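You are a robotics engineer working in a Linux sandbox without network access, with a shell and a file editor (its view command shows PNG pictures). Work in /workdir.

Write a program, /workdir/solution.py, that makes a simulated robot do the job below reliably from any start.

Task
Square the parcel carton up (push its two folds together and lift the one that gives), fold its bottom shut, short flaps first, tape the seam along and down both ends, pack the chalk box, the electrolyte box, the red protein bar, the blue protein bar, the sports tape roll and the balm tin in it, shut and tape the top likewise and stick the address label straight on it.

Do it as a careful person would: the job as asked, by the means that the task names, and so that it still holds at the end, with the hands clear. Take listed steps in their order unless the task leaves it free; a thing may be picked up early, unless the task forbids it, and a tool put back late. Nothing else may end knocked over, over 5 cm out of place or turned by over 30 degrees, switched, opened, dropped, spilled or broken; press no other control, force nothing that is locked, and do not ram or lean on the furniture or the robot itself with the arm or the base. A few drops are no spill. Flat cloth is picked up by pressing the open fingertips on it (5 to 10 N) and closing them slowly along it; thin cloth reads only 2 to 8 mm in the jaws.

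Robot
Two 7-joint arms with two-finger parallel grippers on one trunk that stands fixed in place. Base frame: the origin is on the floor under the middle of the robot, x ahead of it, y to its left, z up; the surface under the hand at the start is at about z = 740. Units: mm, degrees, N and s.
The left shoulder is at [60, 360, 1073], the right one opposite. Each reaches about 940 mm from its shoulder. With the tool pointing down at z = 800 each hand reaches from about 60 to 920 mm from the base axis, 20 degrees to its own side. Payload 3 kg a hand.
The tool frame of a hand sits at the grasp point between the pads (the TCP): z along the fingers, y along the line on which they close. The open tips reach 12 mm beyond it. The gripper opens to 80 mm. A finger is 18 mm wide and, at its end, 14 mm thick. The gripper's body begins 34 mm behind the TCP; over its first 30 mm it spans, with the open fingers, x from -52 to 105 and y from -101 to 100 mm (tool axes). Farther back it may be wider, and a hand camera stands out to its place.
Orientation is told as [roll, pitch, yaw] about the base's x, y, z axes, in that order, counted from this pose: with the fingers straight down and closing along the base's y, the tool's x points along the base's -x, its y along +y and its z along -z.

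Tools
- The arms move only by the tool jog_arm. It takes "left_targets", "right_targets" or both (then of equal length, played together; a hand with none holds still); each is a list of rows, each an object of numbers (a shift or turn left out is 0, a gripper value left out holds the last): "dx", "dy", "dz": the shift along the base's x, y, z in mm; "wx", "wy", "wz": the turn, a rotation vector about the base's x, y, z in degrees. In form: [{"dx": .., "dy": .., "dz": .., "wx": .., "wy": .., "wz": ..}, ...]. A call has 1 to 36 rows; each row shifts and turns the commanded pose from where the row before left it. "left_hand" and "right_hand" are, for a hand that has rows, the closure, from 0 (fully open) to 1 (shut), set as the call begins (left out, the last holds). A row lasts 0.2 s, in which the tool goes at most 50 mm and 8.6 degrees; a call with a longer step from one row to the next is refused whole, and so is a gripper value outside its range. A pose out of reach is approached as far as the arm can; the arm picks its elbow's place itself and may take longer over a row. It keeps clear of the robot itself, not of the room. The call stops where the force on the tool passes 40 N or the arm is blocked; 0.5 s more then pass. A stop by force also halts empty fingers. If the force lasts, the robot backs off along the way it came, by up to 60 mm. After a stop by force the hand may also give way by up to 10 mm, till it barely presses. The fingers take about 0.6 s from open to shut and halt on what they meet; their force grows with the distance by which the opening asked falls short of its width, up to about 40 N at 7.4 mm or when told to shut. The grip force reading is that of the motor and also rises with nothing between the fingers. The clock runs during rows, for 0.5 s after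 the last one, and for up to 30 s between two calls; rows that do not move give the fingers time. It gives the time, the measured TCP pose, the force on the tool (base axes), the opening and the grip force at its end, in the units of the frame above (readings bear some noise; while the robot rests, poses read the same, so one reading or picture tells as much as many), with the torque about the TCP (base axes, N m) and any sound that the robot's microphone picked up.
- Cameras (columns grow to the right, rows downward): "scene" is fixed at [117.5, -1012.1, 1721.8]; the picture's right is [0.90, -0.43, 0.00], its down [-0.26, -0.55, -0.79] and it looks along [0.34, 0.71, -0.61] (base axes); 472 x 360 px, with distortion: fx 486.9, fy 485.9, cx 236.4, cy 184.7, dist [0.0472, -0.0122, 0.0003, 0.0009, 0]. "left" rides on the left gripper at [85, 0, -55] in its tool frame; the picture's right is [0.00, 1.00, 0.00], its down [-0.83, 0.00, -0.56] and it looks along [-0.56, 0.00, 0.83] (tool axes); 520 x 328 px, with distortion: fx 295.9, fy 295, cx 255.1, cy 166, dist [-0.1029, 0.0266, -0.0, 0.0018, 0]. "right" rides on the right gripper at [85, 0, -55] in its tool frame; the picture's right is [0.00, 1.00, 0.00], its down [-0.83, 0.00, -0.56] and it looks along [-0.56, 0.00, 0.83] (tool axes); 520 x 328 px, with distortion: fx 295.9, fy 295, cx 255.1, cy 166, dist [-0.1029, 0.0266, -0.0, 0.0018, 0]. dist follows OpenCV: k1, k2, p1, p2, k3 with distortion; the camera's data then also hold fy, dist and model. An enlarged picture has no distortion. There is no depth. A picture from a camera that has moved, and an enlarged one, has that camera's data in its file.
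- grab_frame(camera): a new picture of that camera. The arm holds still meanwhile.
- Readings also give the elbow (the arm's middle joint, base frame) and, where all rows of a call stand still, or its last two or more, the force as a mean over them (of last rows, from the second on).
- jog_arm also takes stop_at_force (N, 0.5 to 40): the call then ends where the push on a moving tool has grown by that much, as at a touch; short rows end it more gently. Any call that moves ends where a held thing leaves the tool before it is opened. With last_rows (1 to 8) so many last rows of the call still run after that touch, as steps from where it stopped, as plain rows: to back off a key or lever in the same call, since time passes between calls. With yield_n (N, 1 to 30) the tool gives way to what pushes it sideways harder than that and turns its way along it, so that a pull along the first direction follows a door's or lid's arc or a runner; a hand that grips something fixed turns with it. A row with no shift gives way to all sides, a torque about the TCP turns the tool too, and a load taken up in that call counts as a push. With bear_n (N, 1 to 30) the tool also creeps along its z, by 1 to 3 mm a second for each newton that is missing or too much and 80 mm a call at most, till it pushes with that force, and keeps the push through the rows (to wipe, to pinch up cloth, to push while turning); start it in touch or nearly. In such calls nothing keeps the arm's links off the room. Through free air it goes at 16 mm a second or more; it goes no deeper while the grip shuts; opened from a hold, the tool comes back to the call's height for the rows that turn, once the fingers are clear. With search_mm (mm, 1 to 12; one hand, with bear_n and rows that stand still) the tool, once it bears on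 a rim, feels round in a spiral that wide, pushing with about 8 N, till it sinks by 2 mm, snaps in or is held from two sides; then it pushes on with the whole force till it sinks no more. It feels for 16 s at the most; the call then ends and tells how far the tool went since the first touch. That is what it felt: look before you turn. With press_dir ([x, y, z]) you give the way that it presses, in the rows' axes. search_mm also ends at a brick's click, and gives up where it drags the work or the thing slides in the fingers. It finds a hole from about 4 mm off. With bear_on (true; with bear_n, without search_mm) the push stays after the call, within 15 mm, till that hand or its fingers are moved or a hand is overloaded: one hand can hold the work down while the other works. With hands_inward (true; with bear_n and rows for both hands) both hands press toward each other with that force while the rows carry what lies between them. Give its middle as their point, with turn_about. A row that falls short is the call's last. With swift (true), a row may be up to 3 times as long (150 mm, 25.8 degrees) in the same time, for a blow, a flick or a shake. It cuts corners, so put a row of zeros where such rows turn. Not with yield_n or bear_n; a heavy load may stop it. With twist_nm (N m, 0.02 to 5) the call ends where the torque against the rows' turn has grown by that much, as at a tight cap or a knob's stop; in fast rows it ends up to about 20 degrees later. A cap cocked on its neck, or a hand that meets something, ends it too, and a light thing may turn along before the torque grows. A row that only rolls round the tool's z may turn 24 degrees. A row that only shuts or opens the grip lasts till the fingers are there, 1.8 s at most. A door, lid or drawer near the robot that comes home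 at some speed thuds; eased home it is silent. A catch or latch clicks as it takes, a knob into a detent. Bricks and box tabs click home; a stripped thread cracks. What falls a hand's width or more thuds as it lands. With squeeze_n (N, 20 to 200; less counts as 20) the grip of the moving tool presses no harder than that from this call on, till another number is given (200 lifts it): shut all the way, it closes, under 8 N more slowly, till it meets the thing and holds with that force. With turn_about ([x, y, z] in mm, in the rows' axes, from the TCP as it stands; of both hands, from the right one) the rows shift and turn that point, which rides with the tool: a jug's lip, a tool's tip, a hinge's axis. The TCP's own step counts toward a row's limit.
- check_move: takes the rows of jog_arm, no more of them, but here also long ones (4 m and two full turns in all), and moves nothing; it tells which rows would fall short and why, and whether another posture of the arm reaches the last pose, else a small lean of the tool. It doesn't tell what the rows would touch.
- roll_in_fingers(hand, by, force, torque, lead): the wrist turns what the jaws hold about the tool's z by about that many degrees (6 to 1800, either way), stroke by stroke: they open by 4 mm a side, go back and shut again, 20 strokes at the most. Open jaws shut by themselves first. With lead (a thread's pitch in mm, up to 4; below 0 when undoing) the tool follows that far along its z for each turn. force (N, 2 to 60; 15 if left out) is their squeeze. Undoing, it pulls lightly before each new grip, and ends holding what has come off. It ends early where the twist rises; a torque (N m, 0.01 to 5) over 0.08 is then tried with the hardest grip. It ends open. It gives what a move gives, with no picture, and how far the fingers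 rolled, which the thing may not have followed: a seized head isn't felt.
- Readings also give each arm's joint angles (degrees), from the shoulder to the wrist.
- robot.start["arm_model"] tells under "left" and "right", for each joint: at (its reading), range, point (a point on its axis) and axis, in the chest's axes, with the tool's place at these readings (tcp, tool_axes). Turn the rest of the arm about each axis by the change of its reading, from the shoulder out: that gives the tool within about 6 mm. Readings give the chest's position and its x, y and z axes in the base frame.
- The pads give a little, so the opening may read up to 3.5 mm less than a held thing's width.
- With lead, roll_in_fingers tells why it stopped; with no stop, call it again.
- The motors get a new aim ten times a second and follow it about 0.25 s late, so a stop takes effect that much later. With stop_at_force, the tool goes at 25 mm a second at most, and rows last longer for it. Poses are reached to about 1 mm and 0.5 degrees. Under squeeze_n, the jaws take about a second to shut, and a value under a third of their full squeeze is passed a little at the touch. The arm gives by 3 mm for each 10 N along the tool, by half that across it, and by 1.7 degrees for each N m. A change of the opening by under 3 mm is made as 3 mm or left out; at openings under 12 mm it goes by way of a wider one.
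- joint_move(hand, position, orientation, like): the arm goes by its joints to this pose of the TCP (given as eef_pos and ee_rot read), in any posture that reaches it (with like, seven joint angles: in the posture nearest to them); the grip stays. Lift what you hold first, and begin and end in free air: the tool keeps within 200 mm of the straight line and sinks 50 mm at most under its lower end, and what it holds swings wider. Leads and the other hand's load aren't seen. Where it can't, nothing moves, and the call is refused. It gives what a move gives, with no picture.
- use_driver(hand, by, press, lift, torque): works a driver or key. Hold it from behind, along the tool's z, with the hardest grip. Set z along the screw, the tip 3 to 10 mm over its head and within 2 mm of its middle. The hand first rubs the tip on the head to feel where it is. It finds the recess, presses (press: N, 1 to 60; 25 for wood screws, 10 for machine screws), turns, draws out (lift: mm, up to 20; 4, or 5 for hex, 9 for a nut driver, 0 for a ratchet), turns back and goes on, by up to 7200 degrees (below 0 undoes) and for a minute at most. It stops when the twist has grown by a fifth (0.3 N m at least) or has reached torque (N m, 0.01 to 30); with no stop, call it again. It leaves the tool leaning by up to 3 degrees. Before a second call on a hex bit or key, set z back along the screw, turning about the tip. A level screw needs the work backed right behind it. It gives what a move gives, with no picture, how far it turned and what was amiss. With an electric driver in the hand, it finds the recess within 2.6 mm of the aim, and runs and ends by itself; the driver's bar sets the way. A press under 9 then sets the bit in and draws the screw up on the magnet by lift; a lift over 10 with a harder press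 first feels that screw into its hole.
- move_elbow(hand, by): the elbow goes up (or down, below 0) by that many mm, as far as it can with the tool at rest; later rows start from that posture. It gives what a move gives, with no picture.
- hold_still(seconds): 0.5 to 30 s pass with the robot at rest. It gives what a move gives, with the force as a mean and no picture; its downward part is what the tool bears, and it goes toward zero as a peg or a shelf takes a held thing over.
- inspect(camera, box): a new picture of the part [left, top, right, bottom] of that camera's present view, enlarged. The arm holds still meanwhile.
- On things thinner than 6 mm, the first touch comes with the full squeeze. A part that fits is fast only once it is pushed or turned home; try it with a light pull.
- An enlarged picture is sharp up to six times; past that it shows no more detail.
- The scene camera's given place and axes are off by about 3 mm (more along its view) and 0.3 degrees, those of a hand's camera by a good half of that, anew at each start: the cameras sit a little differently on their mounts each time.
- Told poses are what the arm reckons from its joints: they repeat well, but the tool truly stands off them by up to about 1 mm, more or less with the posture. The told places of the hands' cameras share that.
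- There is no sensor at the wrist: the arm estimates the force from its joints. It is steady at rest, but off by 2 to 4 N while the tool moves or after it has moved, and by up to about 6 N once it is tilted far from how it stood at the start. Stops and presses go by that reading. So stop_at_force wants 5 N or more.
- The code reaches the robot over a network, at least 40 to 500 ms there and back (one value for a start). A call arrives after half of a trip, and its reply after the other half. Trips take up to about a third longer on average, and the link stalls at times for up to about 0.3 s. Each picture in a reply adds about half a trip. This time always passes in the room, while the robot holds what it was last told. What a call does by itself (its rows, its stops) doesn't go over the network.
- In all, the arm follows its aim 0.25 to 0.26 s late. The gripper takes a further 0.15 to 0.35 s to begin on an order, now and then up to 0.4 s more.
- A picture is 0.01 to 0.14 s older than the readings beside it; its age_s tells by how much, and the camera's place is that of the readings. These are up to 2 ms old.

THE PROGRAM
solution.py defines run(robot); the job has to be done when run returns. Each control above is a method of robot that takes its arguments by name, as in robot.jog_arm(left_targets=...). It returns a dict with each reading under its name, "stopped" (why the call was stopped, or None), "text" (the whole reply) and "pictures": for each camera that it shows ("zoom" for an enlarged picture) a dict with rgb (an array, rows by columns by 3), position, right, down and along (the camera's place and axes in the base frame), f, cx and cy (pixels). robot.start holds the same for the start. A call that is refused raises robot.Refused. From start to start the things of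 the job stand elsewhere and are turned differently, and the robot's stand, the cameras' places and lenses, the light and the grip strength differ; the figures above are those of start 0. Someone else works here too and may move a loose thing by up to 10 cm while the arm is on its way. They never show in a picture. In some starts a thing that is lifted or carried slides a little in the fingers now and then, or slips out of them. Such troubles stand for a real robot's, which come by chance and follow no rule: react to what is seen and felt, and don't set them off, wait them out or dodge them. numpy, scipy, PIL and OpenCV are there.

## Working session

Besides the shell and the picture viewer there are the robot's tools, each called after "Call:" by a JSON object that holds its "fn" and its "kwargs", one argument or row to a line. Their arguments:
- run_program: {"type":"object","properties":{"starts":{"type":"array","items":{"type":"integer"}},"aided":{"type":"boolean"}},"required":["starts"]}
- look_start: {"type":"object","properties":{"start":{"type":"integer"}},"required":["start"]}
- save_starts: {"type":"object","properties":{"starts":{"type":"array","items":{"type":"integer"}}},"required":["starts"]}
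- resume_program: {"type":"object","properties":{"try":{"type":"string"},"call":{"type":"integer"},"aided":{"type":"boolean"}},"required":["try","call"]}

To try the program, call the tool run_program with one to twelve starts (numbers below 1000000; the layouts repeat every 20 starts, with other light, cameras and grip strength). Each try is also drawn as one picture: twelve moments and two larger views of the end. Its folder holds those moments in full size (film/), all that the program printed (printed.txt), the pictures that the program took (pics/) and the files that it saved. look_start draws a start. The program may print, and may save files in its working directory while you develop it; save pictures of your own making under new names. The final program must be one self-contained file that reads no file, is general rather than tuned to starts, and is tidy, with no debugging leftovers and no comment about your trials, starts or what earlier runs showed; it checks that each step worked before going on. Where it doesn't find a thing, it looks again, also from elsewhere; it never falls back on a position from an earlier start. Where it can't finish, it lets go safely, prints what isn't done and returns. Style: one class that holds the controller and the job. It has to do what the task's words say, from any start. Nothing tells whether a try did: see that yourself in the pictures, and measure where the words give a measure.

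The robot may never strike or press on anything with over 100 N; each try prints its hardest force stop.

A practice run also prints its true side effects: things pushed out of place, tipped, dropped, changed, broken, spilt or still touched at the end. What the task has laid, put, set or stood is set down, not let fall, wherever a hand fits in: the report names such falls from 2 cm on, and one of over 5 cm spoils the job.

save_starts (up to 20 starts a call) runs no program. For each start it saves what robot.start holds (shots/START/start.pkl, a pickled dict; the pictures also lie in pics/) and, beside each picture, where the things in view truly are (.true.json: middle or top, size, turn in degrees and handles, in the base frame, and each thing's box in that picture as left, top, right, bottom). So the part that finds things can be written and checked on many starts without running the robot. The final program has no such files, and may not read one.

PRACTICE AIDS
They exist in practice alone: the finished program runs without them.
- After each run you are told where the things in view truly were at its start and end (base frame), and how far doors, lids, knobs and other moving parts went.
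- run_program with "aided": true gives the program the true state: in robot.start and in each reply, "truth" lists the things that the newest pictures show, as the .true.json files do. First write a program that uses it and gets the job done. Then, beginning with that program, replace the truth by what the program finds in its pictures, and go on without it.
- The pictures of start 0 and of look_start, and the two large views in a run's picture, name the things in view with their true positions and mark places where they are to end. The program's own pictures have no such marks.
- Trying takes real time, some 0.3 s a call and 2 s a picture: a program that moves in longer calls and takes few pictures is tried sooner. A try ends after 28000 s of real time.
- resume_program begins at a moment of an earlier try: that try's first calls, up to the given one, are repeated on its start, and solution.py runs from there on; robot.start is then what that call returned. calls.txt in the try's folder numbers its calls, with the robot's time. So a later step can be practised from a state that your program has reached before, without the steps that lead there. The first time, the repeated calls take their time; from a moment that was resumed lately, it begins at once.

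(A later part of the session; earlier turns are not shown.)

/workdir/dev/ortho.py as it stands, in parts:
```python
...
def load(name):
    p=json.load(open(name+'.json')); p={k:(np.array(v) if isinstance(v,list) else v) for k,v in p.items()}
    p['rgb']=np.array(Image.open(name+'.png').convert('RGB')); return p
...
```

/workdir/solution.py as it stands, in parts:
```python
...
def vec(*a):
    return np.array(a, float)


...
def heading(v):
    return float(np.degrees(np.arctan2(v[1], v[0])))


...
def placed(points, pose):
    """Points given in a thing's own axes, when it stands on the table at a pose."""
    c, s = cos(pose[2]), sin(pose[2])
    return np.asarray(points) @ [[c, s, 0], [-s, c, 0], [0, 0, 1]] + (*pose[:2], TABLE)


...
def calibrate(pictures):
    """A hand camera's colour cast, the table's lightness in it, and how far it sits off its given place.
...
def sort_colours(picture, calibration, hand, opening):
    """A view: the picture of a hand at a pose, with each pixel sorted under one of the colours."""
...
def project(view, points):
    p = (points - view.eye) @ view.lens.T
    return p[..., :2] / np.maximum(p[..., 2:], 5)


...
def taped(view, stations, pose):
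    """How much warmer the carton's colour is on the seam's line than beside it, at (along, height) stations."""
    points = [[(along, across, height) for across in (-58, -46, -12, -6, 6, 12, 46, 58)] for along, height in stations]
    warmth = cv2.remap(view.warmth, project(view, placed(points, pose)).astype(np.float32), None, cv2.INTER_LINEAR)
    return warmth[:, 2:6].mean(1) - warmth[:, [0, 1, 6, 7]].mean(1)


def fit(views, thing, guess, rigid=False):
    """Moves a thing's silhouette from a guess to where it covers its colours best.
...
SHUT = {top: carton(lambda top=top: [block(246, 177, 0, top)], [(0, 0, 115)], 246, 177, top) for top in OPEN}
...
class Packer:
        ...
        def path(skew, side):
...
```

View /workdir/chk/tape101_a.png

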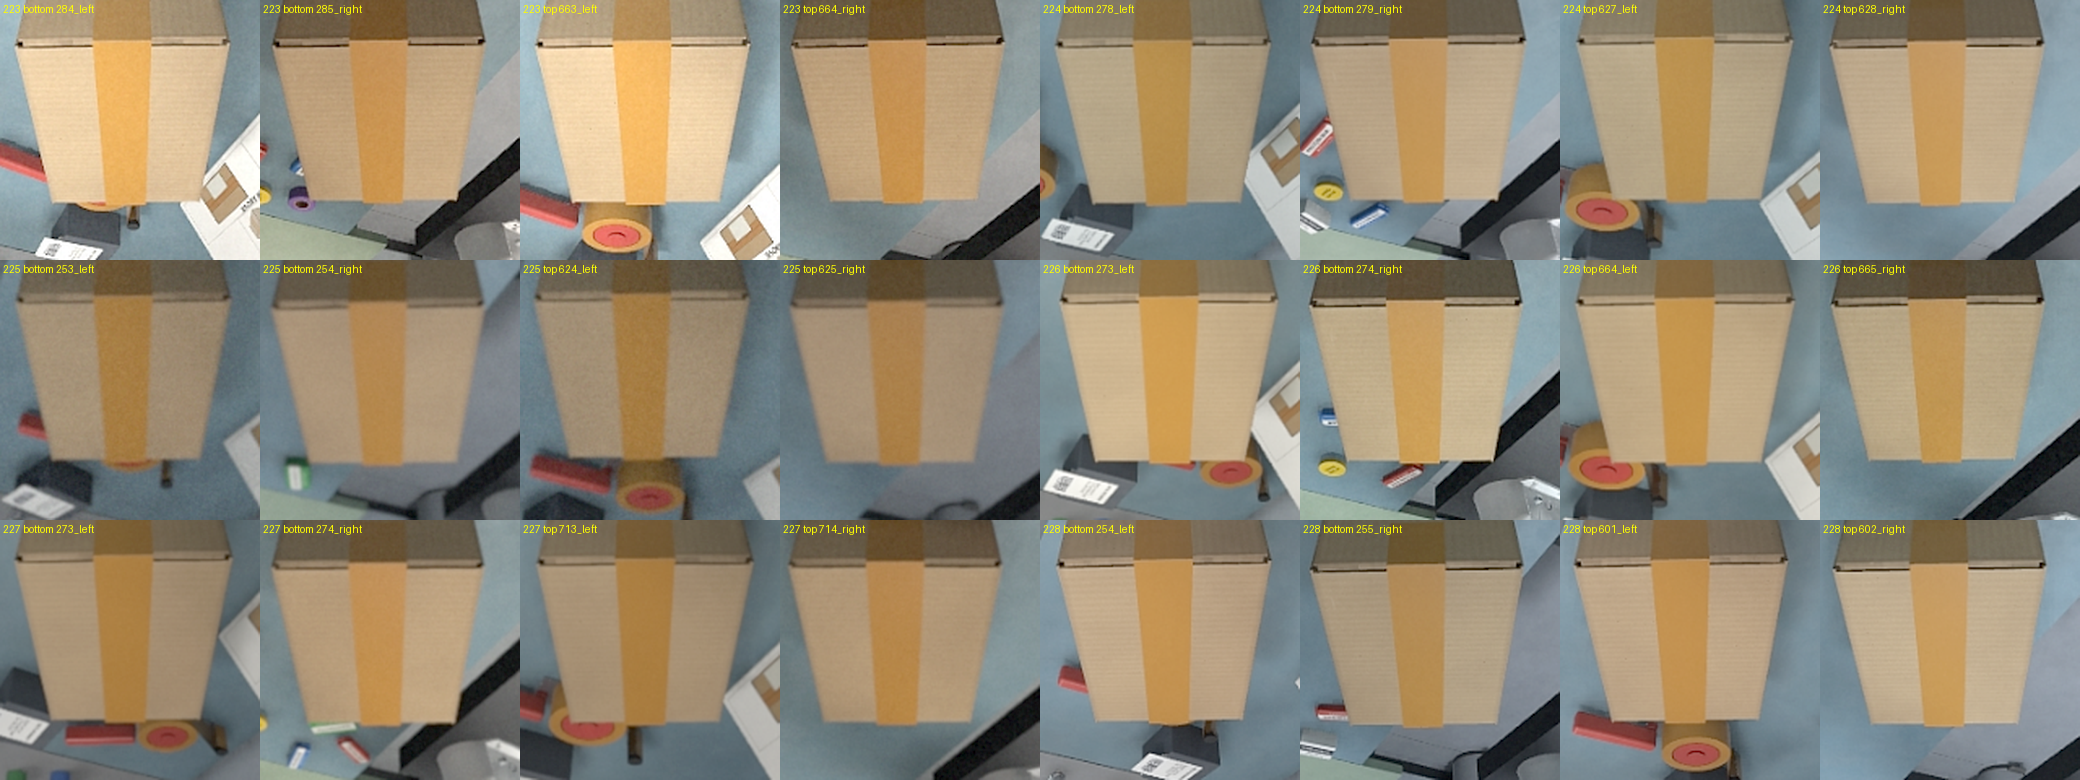

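View /workdir/chk/tape101_b.png

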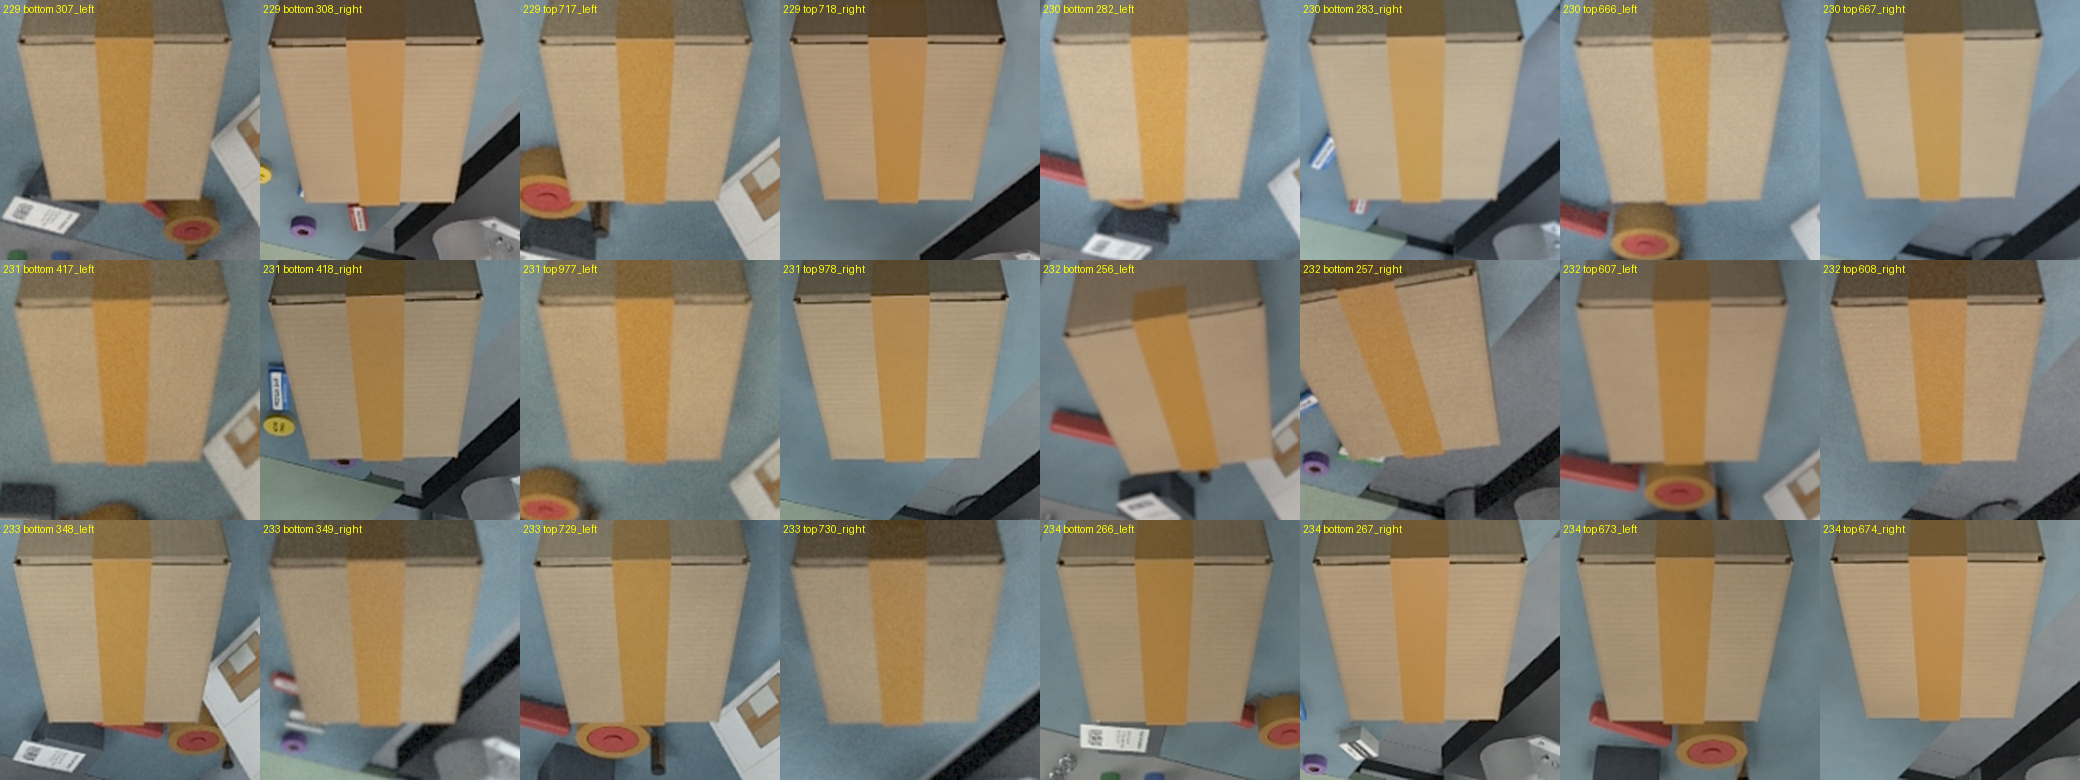

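```bash
cd /workdir && sed -n 1,33p solution.py; sed -n 255,334p solution.py; sed -n 379,409p solution.py;  sed -n 898,930p solution.py
```

```text
"""Erects, packs, tapes and labels a parcel carton with two arms.

Lengths are in mm, angles in degrees. A hand's pose is (place of the TCP, tool axes); a thing's pose is (x, y, yaw).
At the carton, s runs along its seam to the robot's left, and far runs across the seam, away from the robot.
"""
from collections import namedtuple
from functools import partial

import cv2
import numpy as np
from scipy.optimize import minimize
from scipy.spatial import cKDTree
from scipy.spatial.transform import Rotation

HANDS = ("left", "right")
X, Y, Z = np.eye(3)
DOWN = np.diag([-1.0, 1.0, -1.0])   # the tool's axes at roll = pitch = yaw = 0
CAMERA = np.array([85.0, 0, -55])   # in the tool's axes
TABLE = 740.0

Arm = namedtuple("Arm", "at low high points axes tcp tool")
View = namedtuple("View", "colour warmth eye lens")
Thing = namedtuple("Thing", "shape weights patch starts bodies ground least marks", defaults=[()])
Load = namedtuple("Load", "name seat grip points width")    # the last two: its outline and its width in the jaws
Item = namedtuple("Item", "length width height colour side floor middle reach tilt")


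class Trouble(Exception):
    """A step did not work."""


# ---- geometry ----

    "white": [], "black": [], "hidden": []}
COLOURS = list(TINTS)
FINGER = [block(25, 21, -12, 13, (0, 7)), np.vstack([block(25, 18, -12, 0, (0, 10)), block(28, 28, -40, -25, (0, 18))])]


def tints(picture):
    """A picture's lens, and the tint and the lightness of each pixel once it is freed of distortion."""
    K = np.array([[picture["f"], 0, picture["cx"]], [0, picture["fy"], picture["cy"]], [0, 0, 1]])
    rgb = cv2.undistort(picture["rgb"], K, np.array(picture["dist"]))
    logs = np.log(cv2.GaussianBlur(rgb.astype(np.float32), (0, 0), 0.9) + 4)
    return K, logs[..., ::2] - logs[..., 1:2], logs[..., 1]


def rise(profile):
    """Where a profile rises most steeply."""
    slope = np.gradient(profile)
    around = np.argmax(slope[3:-3]) + np.arange(7)
    return np.average(around, weights=slope[around].clip(0) ** 2 + 1e-9)


def calibrate(pictures):
    """A hand camera's colour cast, the table's lightness in it, and how far it sits off its given place.

    The pictures show the table, which is their coldest colour, and the wide open fingers with their dark tips.
    """
    lenses, tint, light = map(np.array, zip(*map(tints, pictures)))
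    warmth = tint[..., 0] - tint[..., 1]
    table = abs(warmth - np.percentile(warmth, 20)) < 0.1
    (f, _, cx), (_, _, cy) = lenses[0][:2]
    mean = np.exp(light).mean(0)

    def span(centre, a, b):
        return slice(int(centre + f * a), int(centre + f * b))

    rows, left, right = span(cy, 0.23, 0.345), span(cx, -0.44, -0.31), span(cx, 0.31, 0.45)
    top = rows.start + np.mean([rise(-mean[rows, span(cx, a, a + 0.05)].mean(1)) for a in (-0.5, 0.45)])
    profile = mean[span(top, 0.065, 0.1)].mean(0)
    left, right = left.start + rise(profile[left]), right.start + rise(-profile[right])
    depth = 75.8 * f / (right - left)
    off = vec((cx - (left + right) / 2) * depth / f, 26.9 - (top - cy) * (depth - 3) / f, 100 - depth)
    return np.median(tint[table], axis=0) - TINTS["table"][0], np.median(light[table]), off * (abs(off).max() < 6)


def sort_colours(picture, calibration, hand, opening):
    """A view: the picture of a hand at a pose, with each pixel sorted under one of the colours."""
    cast, lightness, off = calibration
    K, tint, light = tints(picture)
    kinds, samples = zip(*[(k, t) for k, name in enumerate(COLOURS) for t in TINTS[name]])
    colour = np.array(kinds, np.uint8)[((tint[:, :, None] - cast - samples) ** 2).sum(3).argmin(2)]
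    grey = colour == COLOURS.index("grey")
    colour[grey & (light > lightness + 0.3)] = COLOURS.index("white")
    dark = light + tint[..., 0].clip(0) < lightness - 1.5
    colour[dark | grey & (light < lightness - 0.6)] = COLOURS.index("black")
    axes = np.array([picture["right"], picture["down"], picture["along"]])
    view = View(colour, tint[..., 0] - tint[..., 1], picture["position"] + off @ axes, K @ axes)
    for side in (1, -1):
        for part in FINGER:
            outline = project(view, hand[0] + ((part + Y * opening / 2) * (1, side, 1)) @ hand[1].T)
            cv2.fillConvexPoly(colour, cv2.convexHull(outline.astype(np.int32)), COLOURS.index("hidden"))
    return view


def carried(view, now, then):
    """A hand's view, as if the hand and what it holds were still at an earlier pose."""
    turn = then[1] @ now[1].T
    return view._replace(eye=then[0] + turn @ (view.eye - now[0]), lens=view.lens @ turn.T)


def project(view, points):
    p = (points - view.eye) @ view.lens.T
    return p[..., :2] / np.maximum(p[..., 2:], 5)


def ground(view, pixels, height):
    """Where the rays of these pixels meet the level at a height over the table."""
    rays = np.c_[pixels, np.ones(len(pixels))] @ np.linalg.inv(view.lens).T
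    return view.eye + rays * (TABLE + height - view.eye[2]) / np.minimum(rays[:, 2:], -0.05)


def sight_line(view, pose):
def fit(views, thing, guess, rigid=False):
    """Moves a thing's silhouette from a guess to where it covers its colours best.

    Gives the quality of the match, up to 1, and the pose; what follows the yaw in it are the shape's arguments,
    which a rigid fit leaves as they are.
    """
    values = np.array([thing.weights[c] for c in COLOURS], np.float32)
    evidence = [cv2.GaussianBlur(values[view.colour], (0, 0), 1) for view in views]

    def cost(free):
        pose = np.r_[free, guess[len(free):]]
        parts = thing.shape(*pose[3:])
        found = [silhouette(view, parts, pose) for view in views]
        return abs(pose - guess).sum() - sum((e[w] * cover).sum() for e, (w, cover) in zip(evidence, found)) / 255

    free = vec(*guess[:3 if rigid else None])
    for size in (12, -6, 3, -1.5):
        simplex = free + size * np.vstack([0 * free, np.eye(len(free))])
        free = minimize(cost, free, method="Nelder-Mead",
                        options=dict(initial_simplex=simplex, xatol=abs(size) / 12, fatol=np.inf)).x
    pose = np.r_[free, guess[len(free):]]
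    right = wrong = 0
    for view, e in zip(views, evidence):
        window, cover = silhouette(view, thing.shape(*pose[3:]), pose)
        inside = cover > 127
        ring = (cv2.dilate(cover, np.ones((15, 15))) > 127) & (cv2.dilate(cover, np.ones((3, 3))) < 128)
        right += e[window][inside].clip(0).sum()
        wrong += -e[window][inside].clip(None, 0).sum() + e[window][ring].clip(0).sum()
    return right / (right + wrong + 40), pose


    def snap(self, hand):
        return self.robot.grab_frame(camera=hand)["pictures"][hand]

    def look(self, hand):
        return sort_colours(self.snap(hand), self.cameras[hand], self.pose(hand), self.opening(hand))

    def place(self, name):
        """A thing's middle on the table, the direction of its length, and the direction to the right of that."""
        x, y, yaw = self.poses[name][:3]
        return vec(x, y, TABLE), level(yaw), level(yaw - 90)

    def expect(self, thing, *shape, at=None):
        """Notes the form that the carton should have now and, if it was moved, its middle and yaw."""
        pose = self.poses["carton"][:3] if at is None else (*at[0][:2], at[1])
        self.things["carton"], self.poses["carton"] = thing, vec(*pose, *shape)

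    def sight(self, name, views, rigid=True):
        """Looks for a thing in views, first where it was seen last; notes its pose and tells if it was found."""
        forms = FORMS[name] if name in self.fallen else [self.things[name]]
        tracked = name in self.poses and name not in self.fallen
        nearby = (*fit(views, forms[0], self.poses[name], rigid), forms[0]) if tracked else (0, None, forms[0])
        matches = [nearby] if nearby[0] >= forms[0].least else [
            (quality, pose, form) for form in forms for view in views for quality, pose in search(view, form)
            if self.room(sight_line(view, pose), name).min() > 0]
        matches = [match for match in matches if match[0] >= match[2].least]
        if name in ITEMS and nearby[0] > 0.55 and self.is_at(name, nearby[1]):     # dim in the hand's shadow
            matches.append(nearby)
        if matches:
            _, self.poses[name], self.things[name] = max(matches, key=lambda m: m[0] + 0.06 * (m[2] is forms[0]))
            self.fallen.discard(name)
        return bool(matches)

    def find(self, name, *hands, rigid=True):
```

```bash
cd /workdir && sed -n 222,260p runs/101_start232/calls.txt | tr '\n' ';'; echo; ls runs/101_start232/film | tr '\n' ' '; echo; ls runs/101_start232/pics | grep png | sort -n | sed -n 1,60p | tr '\n' ' '; echo; echo; ls runs/101_start225/film | tr '\n' ' '; ls runs/101_start225/pics | grep png | sort -n | sed -n 25,80p | tr '\n' ' '; sed -n 1652,1716p solution.py; sed -n 1777,1798p solution.py
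```

```text
222 450.0 s grab_frame;223 452.0 s jog_arm;224 456.1 s joint_move;225 457.0 s jog_arm;226 460.8 s joint_move;227 461.6 s jog_arm;228 461.7 s grab_frame;229 462.0 s grab_frame;230 463.0 s jog_arm;231 463.8 s jog_arm;232 465.6 s jog_arm;233 467.8 s jog_arm;234 471.4 s jog_arm;235 475.2 s jog_arm;236 476.6 s jog_arm;237 478.4 s jog_arm;238 480.3 s jog_arm;239 484.8 s joint_move;240 485.6 s jog_arm;241 490.3 s joint_move;242 491.1 s jog_arm;243 491.2 s grab_frame;244 491.5 s grab_frame;245 494.4 s jog_arm;246 498.1 s joint_move;247 498.9 s jog_arm;248 499.0 s grab_frame;249 499.2 s grab_frame;250 500.2 s jog_arm;251 501.6 s jog_arm;252 503.1 s jog_arm;253 505.3 s jog_arm;254 509.1 s jog_arm;255 512.9 s jog_arm;256 514.1 s jog_arm;257 516.4 s jog_arm;258 517.4 s jog_arm;259 518.4 s jog_arm;260 521.0 s joint_move;
00_0s.png 01_38s.png 02_66s.png 03_123s.png 04_200s.png 05_261s.png 06_376s.png 07_471s.png 08_660s.png 09_931s.png 10_1033s.png 11_1169s.png 
000_left.png 000_right.png 000_scene.png 002_left.png 003_right.png 006_left.png 007_right.png 009_left.png 010_right.png 034_left.png 035_right.png 041_left.png 042_right.png 067_left.png 068_right.png 073_left.png 074_right.png 091_left.png 092_right.png 100_left.png 101_right.png 119_left.png 120_right.png 123_left.png 124_right.png 131_left.png 132_right.png 145_left.png 146_right.png 153_left.png 154_right.png 188_left.png 189_right.png 194_right.png 198_right.png 208_right.png 256_left.png 257_right.png 263_left.png 264_right.png 279_left.png 280_right.png 285_left.png 286_right.png 300_left.png 301_right.png 305_left.png 309_left.png 312_left.png 319_left.png 320_right.png 330_left.png 333_left.png 337_left.png 340_left.png 350_left.png 351_right.png 361_left.png 364_left.png 368_left.png 

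00_0s.png 01_40s.png 02_68s.png 03_129s.png 04_205s.png 05_307s.png 06_385s.png 07_539s.png 08_750s.png 09_977s.png 10_1083s.png 11_1221s.png 123_right.png 130_left.png 131_right.png 144_left.png 145_right.png 152_left.png 153_right.png 187_left.png 188_right.png 193_right.png 197_right.png 207_right.png 253_left.png 254_right.png 260_left.png 261_right.png 276_left.png 277_right.png 282_left.png 283_right.png 297_left.png 298_right.png 302_left.png 306_left.png 309_left.png 322_left.png 326_left.png 329_left.png 336_left.png 337_right.png 347_left.png 350_left.png 354_left.png 358_left.png 365_left.png 366_right.png 376_left.png 379_left.png 383_left.png 386_left.png 395_left.png 396_right.png 406_left.png 409_left.png 413_left.png 416_left.png 426_left.png 427_right.png 436_left.png 439_left.png 443_left.png 447_left.png 454_left.png 455_right.png 464_left.png 467_left.png     def pack(self, name):
        if name in self.dropped and self.lies_inside(name):
            return self.poses.pop(name, None)
        if "left" not in self.loads:
            self.pick(name)
        if np.linalg.norm(self.place("carton")[0] - self.site) > 50:
            self.put_back("left", self.free_spot("left"))
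            self.slide_carton(self.site)
            self.pick(name)
        self.dropped.add(name)
        self.put_in(name)
        if not self.lies_inside(name):
            raise Trouble("it is not to be seen in the carton")

    def lies_inside(self, name):
        """Looks into the carton and tells if an item's colour shows there, or the tin's bare underside on its pile."""
        centre, _, far = self.place("carton")
        self.swing("left", [viewpoint(centre + Z * 50, far, 3, 400)])
        view = self.look("left")
        part = share(view, [block(200, 140, 20, 60)], self.poses["carton"], ITEMS[name].colour)
        bare = share(view, [disc(46, 85, 85, (0, -35))], self.poses["carton"], "white", "grey")
        return part > 0.004 or self.things[name] is UPTURNED_TIN and bare > 0.7

    def near(self, name):
        """An item and those around it, the nearest first."""
        gaps = {other: np.linalg.norm(self.place(other)[0] - self.place(name)[0]) for other in self.poses}
        return [other for other in sorted(gaps, key=gaps.get) if other in ITEMS and gaps[other] < 180]

    def look_round(self, name):
        self.swing("left", [overlook(np.maximum(self.place(name)[0], (450, -np.inf, 0)))])
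        view = self.look("left")
        for other in self.near(name):
            self.sight(other, [view])

    def access(self, name, pose):
        """The room that the left hand has at an item, among the other things and beside the arm's own base."""
        return min(max(self.hand_room("left", grip, ITEMS[name].width + 26, name) for grip in grips(name, pose)),
                   np.linalg.norm((pose - self.arms["left"].points[0])[:2]) - 330)

    def pick(self, name):
        """Lifts an item by its narrow sides."""
        def merit(grip):
            return (3 * min(10, self.hand_room("left", grip, width + 26, name))
                    + min(20, self.plan("left", [shifted(grip, Z * 45), grip])[0])
                    + 2 * grip[1][:, 0] @ self.aim["left"][1][:, 0])

        def grasp():
            if self.access(name, self.poses[name]) < -12:
                raise Trouble(f"the hand has no room at the {name}")
            return [max(grips(name, self.poses[name]), key=merit)]

        width = ITEMS[name].width
        if name not in self.poses:
            self.fallen.add(name)
        self.recover("left", name)
        self.free_item(name)
        self.set_jaws("left", width + 26)
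        grip = self.approach("left", name, grasp)
        self.move(left=grip, step=10, stop_at_force=14)
        if abs(self.set_jaws("left", 0, 7, squeeze_n=20) - ITEMS[name].height) < 4:
            self.things[name] = FORMS[name][1]
            raise Trouble(f"the {name} stands on its edge")
        self.lift("left", name, grip, THINGS[name].shape()[0], width - 1)

    def free_item(self, name):
    def put_in(self, name):
        """Sets the item in the left hand down on its pile."""
        it = ITEMS[name]

        def at(height, inward=0):
            return centre + far * it.side * (it.reach - inward) + Z * height, lean(far * it.side, it.tilt)

        low = it.floor + max(it.height - 4, 17) + 1.5
        for centre, _, far in self.sightings("carton", *HANDS):
            self.swing("left", [at(330), at(low)])
        if not self.holds("left"):
            raise Trouble("it is not in the fingers")
        self.move(left=at(225, 14))
        self.move(left=[at(168, 14), at(166), at(low)], step=8, stop_at_force=10, may_stop=True)
        if self.pose("left")[0][2] > TABLE + min(low + 40, UPRIGHT - 10):
            raise Trouble("it does not go down")
        self.release("left", it.width + 16)
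        self.move(left=[at(168), at(230)], step=15)
        self.move(left=at(330))

    # ---- the label ----
```

```bash
cd /workdir && grep -n "^SHUT\|^ON_LEGS\|^UPRIGHT\|ON_LEGS, UPRIGHT\|^SEAM" solution.py | head; cat > dev/tails101.py <<'E'
import json,glob,numpy as np,os,sys,cv2
sys.path.insert(0,'/workdir')
import solution as S
from PIL import Image, ImageDraw
RUN=sys.argv[1]; starts=[int(a) for a in sys.argv[2:]]
def pic(f):
    d=json.load(open(f)); d={k:(np.array(v) if isinstance(v,list) else v) for k,v in d.items()}
    d['rgb']=np.asarray(Image.open(f[:-5]+'.png').convert('RGB')); return d
def hand(d):
    y=d['right']; z=0.83*d['along']-0.56*d['down']; z/=np.linalg.norm(z); x=np.cross(y,z)
    T=np.column_stack([x,y,z]); return d['position']-T@S.CAMERA,T
tiles=[]
for s in starts:
    fs=sorted(glob.glob(f'runs/{RUN}_start{s}/pics/*.json'),key=lambda f:int(os.path.basename(f).split('_')[0]))
    L=[(f,np.array(json.load(open(f))['along'])) for f in fs]
    cal={h:S.calibrate([pic(f) for f in fs if f.endswith(h+'.json')][1:4]) for h in S.HANDS}
    pairs=[(f,g) for (f,a),(g,b) in zip(L,L[1:]) if f.endswith('left.json') and g.endswith('right.json') and abs(a[2]-b[2])<0.02 and np.linalg.norm(a[:2]+b[:2])<0.05 and (abs(a[2]+0.643)<.02 or abs(a[2]+.766)<.02)]
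    out=[]
    for top,p in zip((S.ON_LEGS,S.UPRIGHT),(pairs[0],pairs[-1])):
        ds=[pic(f) for f in p]
        views=[S.sort_colours(d,cal[h],hand(d),80) for d,h in zip(ds,S.HANDS)]
        c=(ds[0]['position']+ds[1]['position'])/2; yaw=S.heading(ds[0]['position']-ds[1]['position'])
        g=S.vec(c[0],c[1],yaw)
        q,pose=S.fit(views,S.SHUT[top],g,True)
        tl=[]
        for d,v,side in zip(ds,views,(1,-1)):
            downs=np.arange(6,100,1.0)
            con=S.taped(v,[(123*side,top-x) for x in downs],pose)
            ref=np.median(con[4:28]); k=np.argmax(con<ref/2) if (con<ref/2).any() else len(con)-1
            tl.append(downs[k])
            A,H=np.meshgrid(np.linspace(-60,60,160),np.linspace(-5,110,154))
            pts=np.stack([np.full_like(A,123*side),A,top-H],-1)
            K=np.array([[d['f'],0,d['cx']],[0,d['fy'],d['cy']],[0,0,1]])
            im=cv2.remap(cv2.undistort(d['rgb'],K,d['dist']),S.project(v,S.placed(pts,pose)).astype(np.float32),None,cv2.INTER_CUBIC)
            im=im.astype(float); im=(im/np.percentile(im[30:120],98)*235).clip(0,255).astype('uint8')
            im=Image.fromarray(im); D=ImageDraw.Draw(im); y=int(55/115*154); D.line([(0,y),(20,y)],fill=(255,0,0)); D.line([(140,y),(160,y)],fill=(255,0,0))
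            D.text((2,140),f"{s} {'bot' if top==S.ON_LEGS else 'top'} {'L' if side>0 else 'R'}",fill=(0,0,255)); tiles.append(im)
        out.append(f"q={q:.2f} off={np.round(pose-g,0)} tails={tl}")
    print(s,' | '.join(out))
M=Image.new('RGB',(162*8,156*((len(tiles)+7)//8)))
for k,t in enumerate(tiles): M.paste(t,((k%8)*162,(k//8)*156))
M.save(f'chk/tails{RUN}.png')
E
python3 dev/tails101.py 101 $(seq 223 234)
```

```text
445:ON_LEGS, UPRIGHT = 189, 105         # the height of the carton's upper hinges: on its open top flaps, or on its bottom
535:        for top in (ON_LEGS, UPRIGHT)}
537:SHUT = {top: carton(lambda top=top: [block(246, 177, 0, top)], [(0, 0, 115)], 246, 177, top) for top in OPEN}
580:SEAM = 117                          # the heading of the seam that suits both arms
223 q=0.97 off=[2. 0. 1.] tails=[np.float64(65.0), np.float64(62.0)] | q=0.97 off=[ 2. -1.  1.] tails=[np.float64(99.0), np.float64(99.0)]
224 q=0.98 off=[1. 2. 1.] tails=[np.float64(63.0), np.float64(65.0)] | q=0.97 off=[1. 0. 1.] tails=[np.float64(99.0), np.float64(99.0)]
225 q=0.97 off=[1. 1. 0.] tails=[np.float64(64.0), np.float64(62.0)] | q=0.97 off=[2. 0. 0.] tails=[np.float64(99.0), np.float64(99.0)]
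226 q=0.98 off=[2. 1. 1.] tails=[np.float64(64.0), np.float64(61.0)] | q=0.97 off=[1. 0. 1.] tails=[np.float64(99.0), np.float64(99.0)]
227 q=0.97 off=[-1.  3.  1.] tails=[np.float64(62.0), np.float64(63.0)] | q=0.96 off=[2. 1. 1.] tails=[np.float64(99.0), np.float64(99.0)]
228 q=0.97 off=[1. 3. 1.] tails=[np.float64(63.0), np.float64(62.0)] | q=0.97 off=[-0.  1.  1.] tails=[np.float64(99.0), np.float64(99.0)]
229 q=0.97 off=[1. 1. 1.] tails=[np.float64(64.0), np.float64(62.0)] | q=0.97 off=[-0.  2.  0.] tails=[np.float64(99.0), np.float64(99.0)]
230 q=0.97 off=[1. 1. 1.] tails=[np.float64(65.0), np.float64(64.0)] | q=0.97 off=[3. 0. 1.] tails=[np.float64(99.0), np.float64(99.0)]
231 q=0.97 off=[1. 3. 2.] tails=[np.float64(61.0), np.float64(64.0)] | q=0.97 off=[1. 1. 1.] tails=[np.float64(99.0), np.float64(99.0)]
232 q=0.98 off=[27. -4. 12.] tails=[np.float64(42.0), np.float64(64.0)] | q=0.97 off=[2. 0. 1.] tails=[np.float64(64.0), np.float64(99.0)]
233 q=0.97 off=[1. 2. 1.] tails=[np.float64(63.0), np.float64(62.0)] | q=0.97 off=[2. 1. 1.] tails=[np.float64(99.0), np.float64(99.0)]
234 q=0.98 off=[0. 1. 2.] tails=[np.float64(63.0), np.float64(63.0)] | q=0.97 off=[1. 2. 1.] tails=[np.float64(99.0), np.float64(99.0)]
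```

View /workdir/chk/tails101.png

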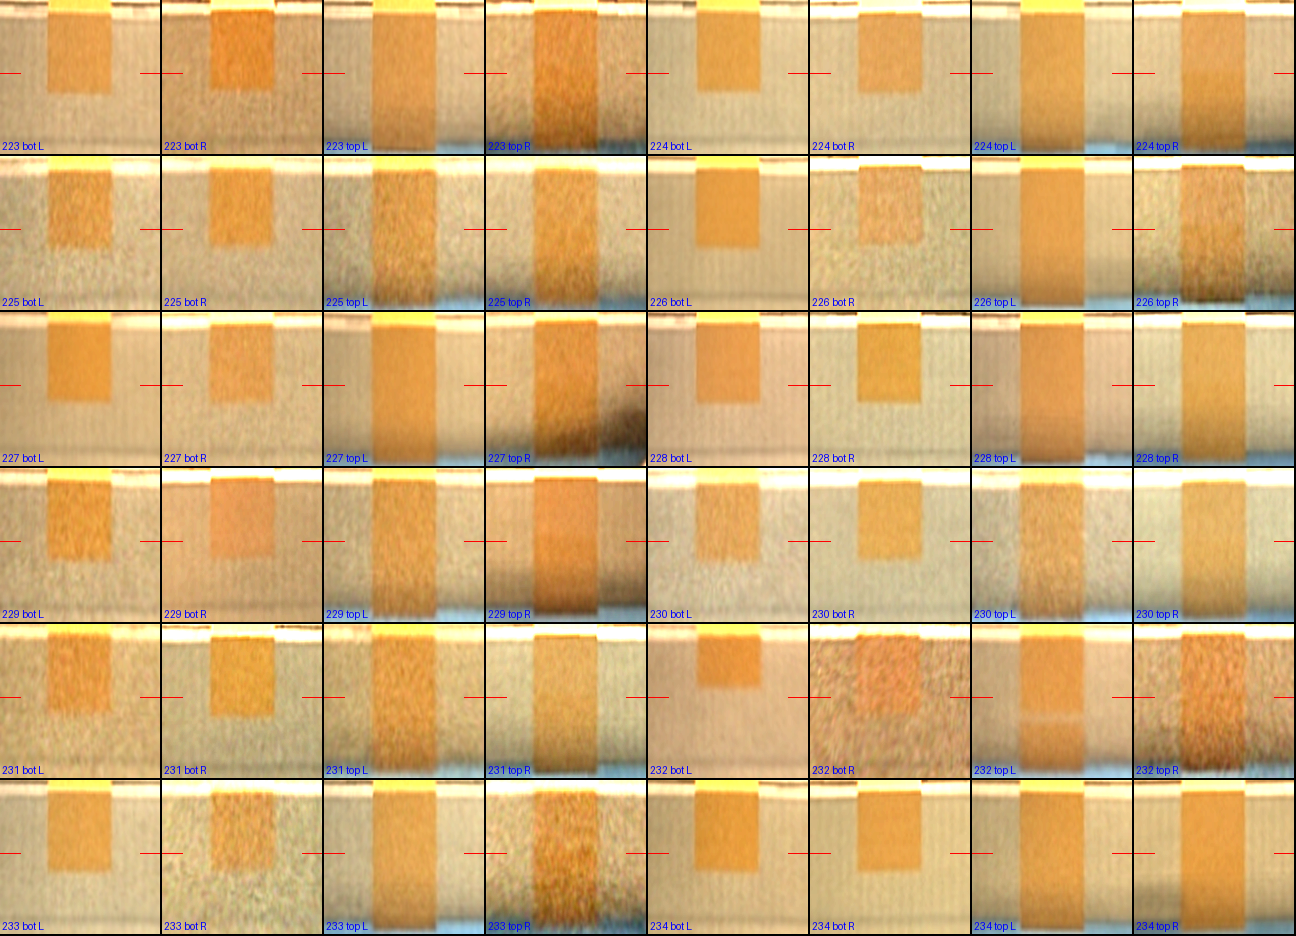

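```bash
cd /workdir && sed -i 's/tl.append(downs\[k\])/tl.append(int(downs[k]))/; s/    out=\[\]/    out=[]\n    if not pairs: print(s,"none"); continue/; s/for top,p in zip((S.ON_LEGS,S.UPRIGHT),(pairs\[0\],pairs\[-1\])):/for p in pairs:\n        top=S.ON_LEGS if pic(p[0])["position"][2]+480*pic(p[0])["along"][2]>740+150 else S.UPRIGHT/' dev/tails101.py && for r in 092 093 094 096 097 098 099 100; do ss=$(ls runs | grep "^${r}_start" | sed 's/.*start//' | tr '\n' ' '); (python3 dev/tails101.py $r $ss > /tmp/t$r.txt 2>&1 &) ; done; sleep 100; for r in 092 093 094 096 097 098 099 100; do echo "# $r"; sed 's/q=0\.[0-9]* //g; s/off=//g; s/tails=//g; s/\. */ /g' /tmp/t$r.txt | cut -c1-130; done
```

```text
# 092
10 none
143 [-0 1 2 ] [66, 64] | [1 1 1 ] [99, 99]
147 [0 1 1 ] [65, 64] | [ 1 -1 2 ] [6, 99]
149 [-2 -1 1 ] [61, 63] | [ 1 -1 1 ] [99, 99]
153 [0 3 1 ] [61, 62] | [1 3 1 ] [99, 99]
156 [1 3 2 ] [63, 63] | [0 2 1 ] [99, 99]
159 [-0 2 2 ] [62, 62] | [ 0 -0 2 ] [99, 99]
18 none
2 none
5 none
8 none
# 093
160 [1 2 1 ] [63, 64] | [-1 -1 1 ] [99, 24] | [1 0 1 ] [99, 99]
161 [2 0 0 ] [63, 61] | [ 1 -0 0 ] [99, 99]
162 [1 0 1 ] [64, 61] | [ 2 -0 1 ] [99, 99]
163 [3 2 2 ] [64, 62] | [1 1 1 ] [99, 99]
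164 [1 2 2 ] [65, 65] | [2 0 1 ] [99, 99]
165 [2 1 1 ] [65, 63] | [2 1 1 ] [99, 99]
166 [-0 1 1 ] [61, 60] | [-0 -1 2 ] [99, 99]
167 [ 1 2 -0 ] [63, 63] | [ 3 -6 1 ] [99, 99]
168 [2 3 1 ] [63, 62] | [2 0 2 ] [99, 99]
169 [-1 2 1 ] [63, 63]
170 [-1 0 1 ] [63, 64] | [3 1 1 ] [99, 99]
171 [1 3 2 ] [63, 64] | [2 2 1 ] [99, 99]
# 094
10 none
149 [-1 -4 1 ] [62, 61] | [ 0 -3 2 ] [99, 99]
166 [0 1 1 ] [61, 60] | [ 1 -0 1 ] [99, 99]
167 [ 0 0 -0 ] [62, 64] | [  20 -150 59 ] [99, 99]
169 [1 1 1 ] [64, 62] | [ 1 -1 1 ] [99, 99]
18 none
2 none
25 none
30 none
5 none
# 096
111 [0 2 1 ] [64, 63] | [1 3 1 ] [99, 99]
135 [0 3 1 ] [64, 63]
167 [ 0 -0 -0 ] [62, 63] | [-1 0 -0 ] [99, 99]
172 [ 2 -1 1 ] [64, 59] | [2 0 1 ] [99, 99]
173 [0 2 1 ] [65, 64] | [1 1 1 ] [99, 99]
174 [1 1 1 ] [61, 62] | [-2 1 -1 ] [99, 99]
175 none
176 [1 2 2 ] [64, 63] | [2 0 1 ] [99, 99]
177 [18 -3 9 ] [42, 63] | [1 0 2 ] [64, 99]
178 [ 1 2 -1 ] [66, 65] | [-0 -3 -0 ] [99, 99]
179 [1 2 3 ] [63, 63] | [1 0 2 ] [99, 99]
42 [2 1 1 ] [61, 60]
# 097
175 [-0 -3 1 ] [63, 61] | [1 1 1 ] [99, 99]
180 [1 2 1 ] [64, 65] | [-1 0 0 ] [99, 99]
181 [1 1 1 ] [63, 64] | [0 1 0 ] [99, 99]
182 [1 3 1 ] [62, 62]
183 [-1 -3 1 ] [64, 62] | [-1 -0 2 ] [99, 99]
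184 [2 3 1 ] [62, 63] | [1 2 1 ] [99, 99]
185 [2 0 1 ] [64, 64]
186 [2 1 1 ] [65, 63] | [1 2 1 ] [99, 99]
187 [1 3 1 ] [63, 64] | [ 0 -1 -0 ] [99, 99]
188 [-2 0 1 ] [63, 61]
189 [1 0 2 ] [64, 63] | [2 1 1 ] [99, 99]
42 [ 1 -0 1 ] [62, 59]
# 098
190 none
191 [1 1 1 ] [62, 62] | [1 2 1 ] [99, 99]
192 none
193 none
194 [0 2 0 ] [63, 64] | [2 1 1 ] [99, 99]
195 none
196 [2 3 1 ] [65, 65] | [2 1 1 ] [99, 99]
197 [2 1 1 ] [63, 62] | [ 1 -0 2 ] [99, 99]
198 [2 0 1 ] [64, 63] | [1 2 1 ] [99, 99]
202 [ 0 -4 1 ] [63, 62] | [0 1 1 ] [99, 99]
205 none
208 none
# 099
190 [0 2 0 ] [62, 63] | [ 2 -0 1 ] [99, 99]
192 [1 2 1 ] [63, 62] | [2 0 1 ] [99, 99]
193 [2 0 1 ] [66, 64] | [ 2 -1 1 ] [99, 99]
195 [-1 0 1 ] [64, 62]
199 [0 3 2 ] [65, 64] | [2 1 2 ] [99, 99]
200 [-0 3 1 ] [63, 66] | [-0 -1 -0 ] [99, 99]
201 [1 2 1 ] [65, 63] | [2 1 2 ] [99, 99]
203 [2 0 2 ] [66, 61] | [ 1 -0 2 ] [99, 99]
205 [1 1 0 ] [64, 64] | [ 3 -0 1 ] [99, 99]
207 [0 1 1 ] [64, 64] | [ 1 -1 -0 ] [99, 99]
208 [0 2 1 ] [65, 64] | [2 0 1 ] [99, 99]
209 [1 1 1 ] [65, 64] | [0 0 0 ] [99, 99]
# 100
210 [0 1 1 ] [66, 66] | [ 2 -1 1 ] [99, 99]
211 [1 2 1 ] [62, 62] | [1 1 1 ] [99, 99]
212 [-1 -0 1 ] [65, 64] | [0 0 1 ] [99, 99]
213 [2 3 2 ] [63, 63] | [ 3 -0 2 ] [99, 99]
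214 [2 2 1 ] [64, 65]
215 [1 1 1 ] [65, 63] | [1 2 1 ] [99, 99]
216 [1 1 1 ] [63, 64]
217 [2 3 1 ] [62, 64] | [0 2 1 ] [99, 99]
219 [ 0 -1 2 ] [66, 63]
222 [-1 1 0 ] [62, 62] | [0 0 1 ] [99, 99]
```

```bash
cd /workdir && cat dev/mk.py; ls dev | tr '\n' ' '; sed -n 686,727p solution.py; sed -n 1360,1364p solution.py; sed -n 1413,1419p solution.py; sed -n 1432,1467p solution.py; sed -n 1512,1547p solution.py
```

```text
#!/usr/bin/env python3
"""mk.py [stop=N] [resume=runs/NNN_startX:step] [set='python'] [extra=file]"""
import sys,glob,base64,pickle,ast
o=dict(a.split('=',1) for a in sys.argv[1:])
s=''.join(open(f).read() for f in sorted(glob.glob('/workdir/src/[a-y]_*.py')))+open('/workdir/dev/dbg.py').read()
if 'stop' in o: s+=f"STOP = {o['stop']}\n"
if 'resume' in o:
    d,k=o['resume'].split(':'); b=open(f'/workdir/runs/{d}/state{k}.pkl','rb').read()
    s+=f"RESUME = {base64.b64encode(b)!r}\n"; print('resume try',d,'call',pickle.loads(b)['n'])
if 'set' in o: s+=o['set']+'\n'
if 'extra' in o: s+=open(o['extra']).read()
ast.parse(s); open('/workdir/solution.py','w').write(s)
all.sh bare.pkl base.py col.py cstat.py dbg.py drawlays.py e_behind.py e_drop.py e_label.py e_mix.py e_reseat.py ed.py fake.py final.py found.pkl k6.py kin.py kk.py last.sh lay.py lays.py mk.py mont.py ortho.py p5.py pv.py sitemap.py sites.py sum.sh t_gun.py t_held.py t_item.py t_near.py t_open.py t_over.py t_recentre.py t_tape.py t_tape2.py t_tin.py tails101.py why.py x1.py x2.py     def move(self, step=45, turn=8, jaws=None, may_stop=False, **options):
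        """Takes the hands through lists of poses together; jaws gives openings in mm. Tells why it stopped, if so."""
        ways = {h: options.pop(h) for h in HANDS if h in options}
        ways = {h: way if isinstance(way, list) else [way] for h, way in ways.items()}
        paths = {h: [self.aim[h]] for h in ways}
        for k in range(max(map(len, ways.values()))):
            goals = {h: way[min(k, len(way) - 1)] for h, way in ways.items()}
            n = max(between(paths[h][-1], goals[h], step, turn) for h in ways)
            for h in ways:
                paths[h] += blend(paths[h][-1], goals[h], n)
        for h, opening in (jaws or {}).items():
            options[h + "_hand"] = float(np.clip(1 - opening / 80, 0, 1))
        for k in range(0, len(next(iter(paths.values()))) - 1, 36):
            for h, path in paths.items():
                options[h + "_targets"] = [self.row(a, b) for a, b in zip(path[k:k + 36], path[k + 1:k + 37])]
            self.last = self.robot.jog_arm(**options)
            short = [line for line in self.last["text"].splitlines() if "out of reach" in line or "would meet" in line]
            why = self.last["stopped"] or "".join(short)
            if why:
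                self.aim.update({h: self.pose(h) for h in ways})
                if may_stop:
                    return why
                raise Trouble(why)
        self.aim.update({h: path[-1] for h, path in paths.items()})
        return None

    @staticmethod
    def row(a, b):
        turn = Rotation.from_matrix(b[1] @ a[1].T).as_rotvec(degrees=True)
        return dict(zip(("dx", "dy", "dz", "wx", "wy", "wz"), map(float, np.r_[b[0] - a[0], turn])))

    def nudge(self, hand, by, **options):
        return self.move(**{hand: shifted(self.aim[hand], by)}, **options)

    def set_jaws(self, hand, opening, rows=4, **options):
        """Opens or shuts the jaws, waits for them and gives their opening."""
        self.move(**{hand: [self.aim[hand]] * rows}, jaws={hand: opening}, **options)
        return self.opening(hand)

    def wait(self, seconds):
        self.last = self.robot.hold_still(seconds=float(seconds))

    def astride(self, top, height):
        """The left hand's pose over both long flaps, near the left end of the seam."""
        centre, s, _ = self.place("carton")
        return centre + s * 85 + Z * (top + 14.7 + height), lean(-s, 25)

    def press_shut(self, top):
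        self.move(left=self.astride(top, 0), step=6, jaws=dict(left=66))
        self.move(left=self.astride(top, -7), step=3)
        self.expect(SHUT[top])

    # ---- taping ----

    def hold_shut(self, top):
        """Sees that the left hand holds both long flaps down, with the carton at the site."""
        for _ in range(4):
            if not self.is_held(top):
                self.back_off("left")
                self.expect(HALF_OPEN[top], 60, 60)
                self.watch()
                self.set_jaws("left", 80)
                self.swing("left", [self.astride(top, 130), self.astride(top, 0)])
                self.move(left=self.astride(top, 60), step=15)
                self.press_shut(top)
            centre, s, far = self.place("carton")
            self.swing("right", [viewpoint(centre + Z * top * 0.7, unit(s + far * 0.6), 35, 380)])
            self.find("carton", "left", "right")
            if self.is_held(top):
                if self.is_at_site():
                    return
                self.reseat(top)
        raise Trouble("it does not come to stand shut at the site")

    def is_held(self, top):
        _, s, far = self.place("carton")
        off = self.pose("left")[0] - self.astride(top, 0)[0]
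        return abs(off @ far) < 10 and abs(off @ s) < 15 and off[2] < 10

    def reseat(self, top):
        """Slides the shut carton back to the site under the fingertips of both hands."""
        self.set_aside("right", "tape gun")
        pose, goal = self.poses["carton"], vec(*self.site[:2], SEAM)
        touch = touching(placed((-85, 0, top), pose), Z, lean(level(pose[2]), 8))
        self.set_jaws("right", 66)
        self.bear_on("right", touch, moved(touch, pose, goal))
        self.move(**{h: [moved(self.aim[h], pose, at) for at in np.linspace(pose, goal, 8)] for h in HANDS}, step=5)
        self.poses["carton"] = goal
        self.nudge("right", Z * 80, step=10)

    def gun_grip(self, pose):
        """The room that the hand has at the gun in a pose, and its grip, which may be off the handle's middle."""
        grips = [(placed(GUN_GRIP + Y * off, pose), rot(Z, pose[2]) @ GUN_TOOL) for off in (0, 8, -8, 16, -16, 23, -23)]
        rooms = [min(6, self.hand_room("right", grip, 80, "tape gun")) for grip in grips]
        return max(rooms), grips[np.argmax(rooms)]

    def take_gun(self):
        """Lifts the tape gun by its handle, which comes to rest against the hand."""
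        def off_middle(grip):
            return (grip[0] - placed(GUN_GRIP, self.poses["tape gun"])) * (1, 1, 0)

        def grasp():
            grip = self.gun_grip(self.poses["tape gun"])[1]
            self.set_jaws("right", min(80, 50 + 2 * np.linalg.norm(off_middle(grip))), 2)
            return [grip]

        self.recover("right", "tape gun")
        grip = self.approach("right", "tape gun", grasp)
        self.move(right=grip, step=10, stop_at_force=14)
        self.set_jaws("right", 0, 6, squeeze_n=200)
        self.gun_seat = self.poses["tape gun"] = self.poses["tape gun"] + off_middle(grip)
        if self.gun_home is None:
            self.gun_home = self.gun_seat
        self.lift("right", "tape gun", grip, GUN_HULL, 22)

    def roller_in_hand(self):
        """Where the gun's roller is, in the tool's axes; a look at the gun tells if it has slid in the fingers."""
        if not self.holds("right"):
            raise Trouble("the tape gun is not in the fingers")
        load = self.loads["right"]
        quality, seat = fit([carried(self.look("right"), self.pose("right"), load.grip)], HELD_GUN, vec(*load.seat, 0))
        slid = vec((seat[:3] - load.seat) @ level(load.seat[2]), 0, -seat[3])
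        if quality > 0.85 and abs(seat[3]) > 8:
            raise Trouble("the tape gun has turned in the fingers")
        return (GUN_ROLLER - GUN_GRIP + slid * (quality > 0.85)) @ GUN_TOOL
```

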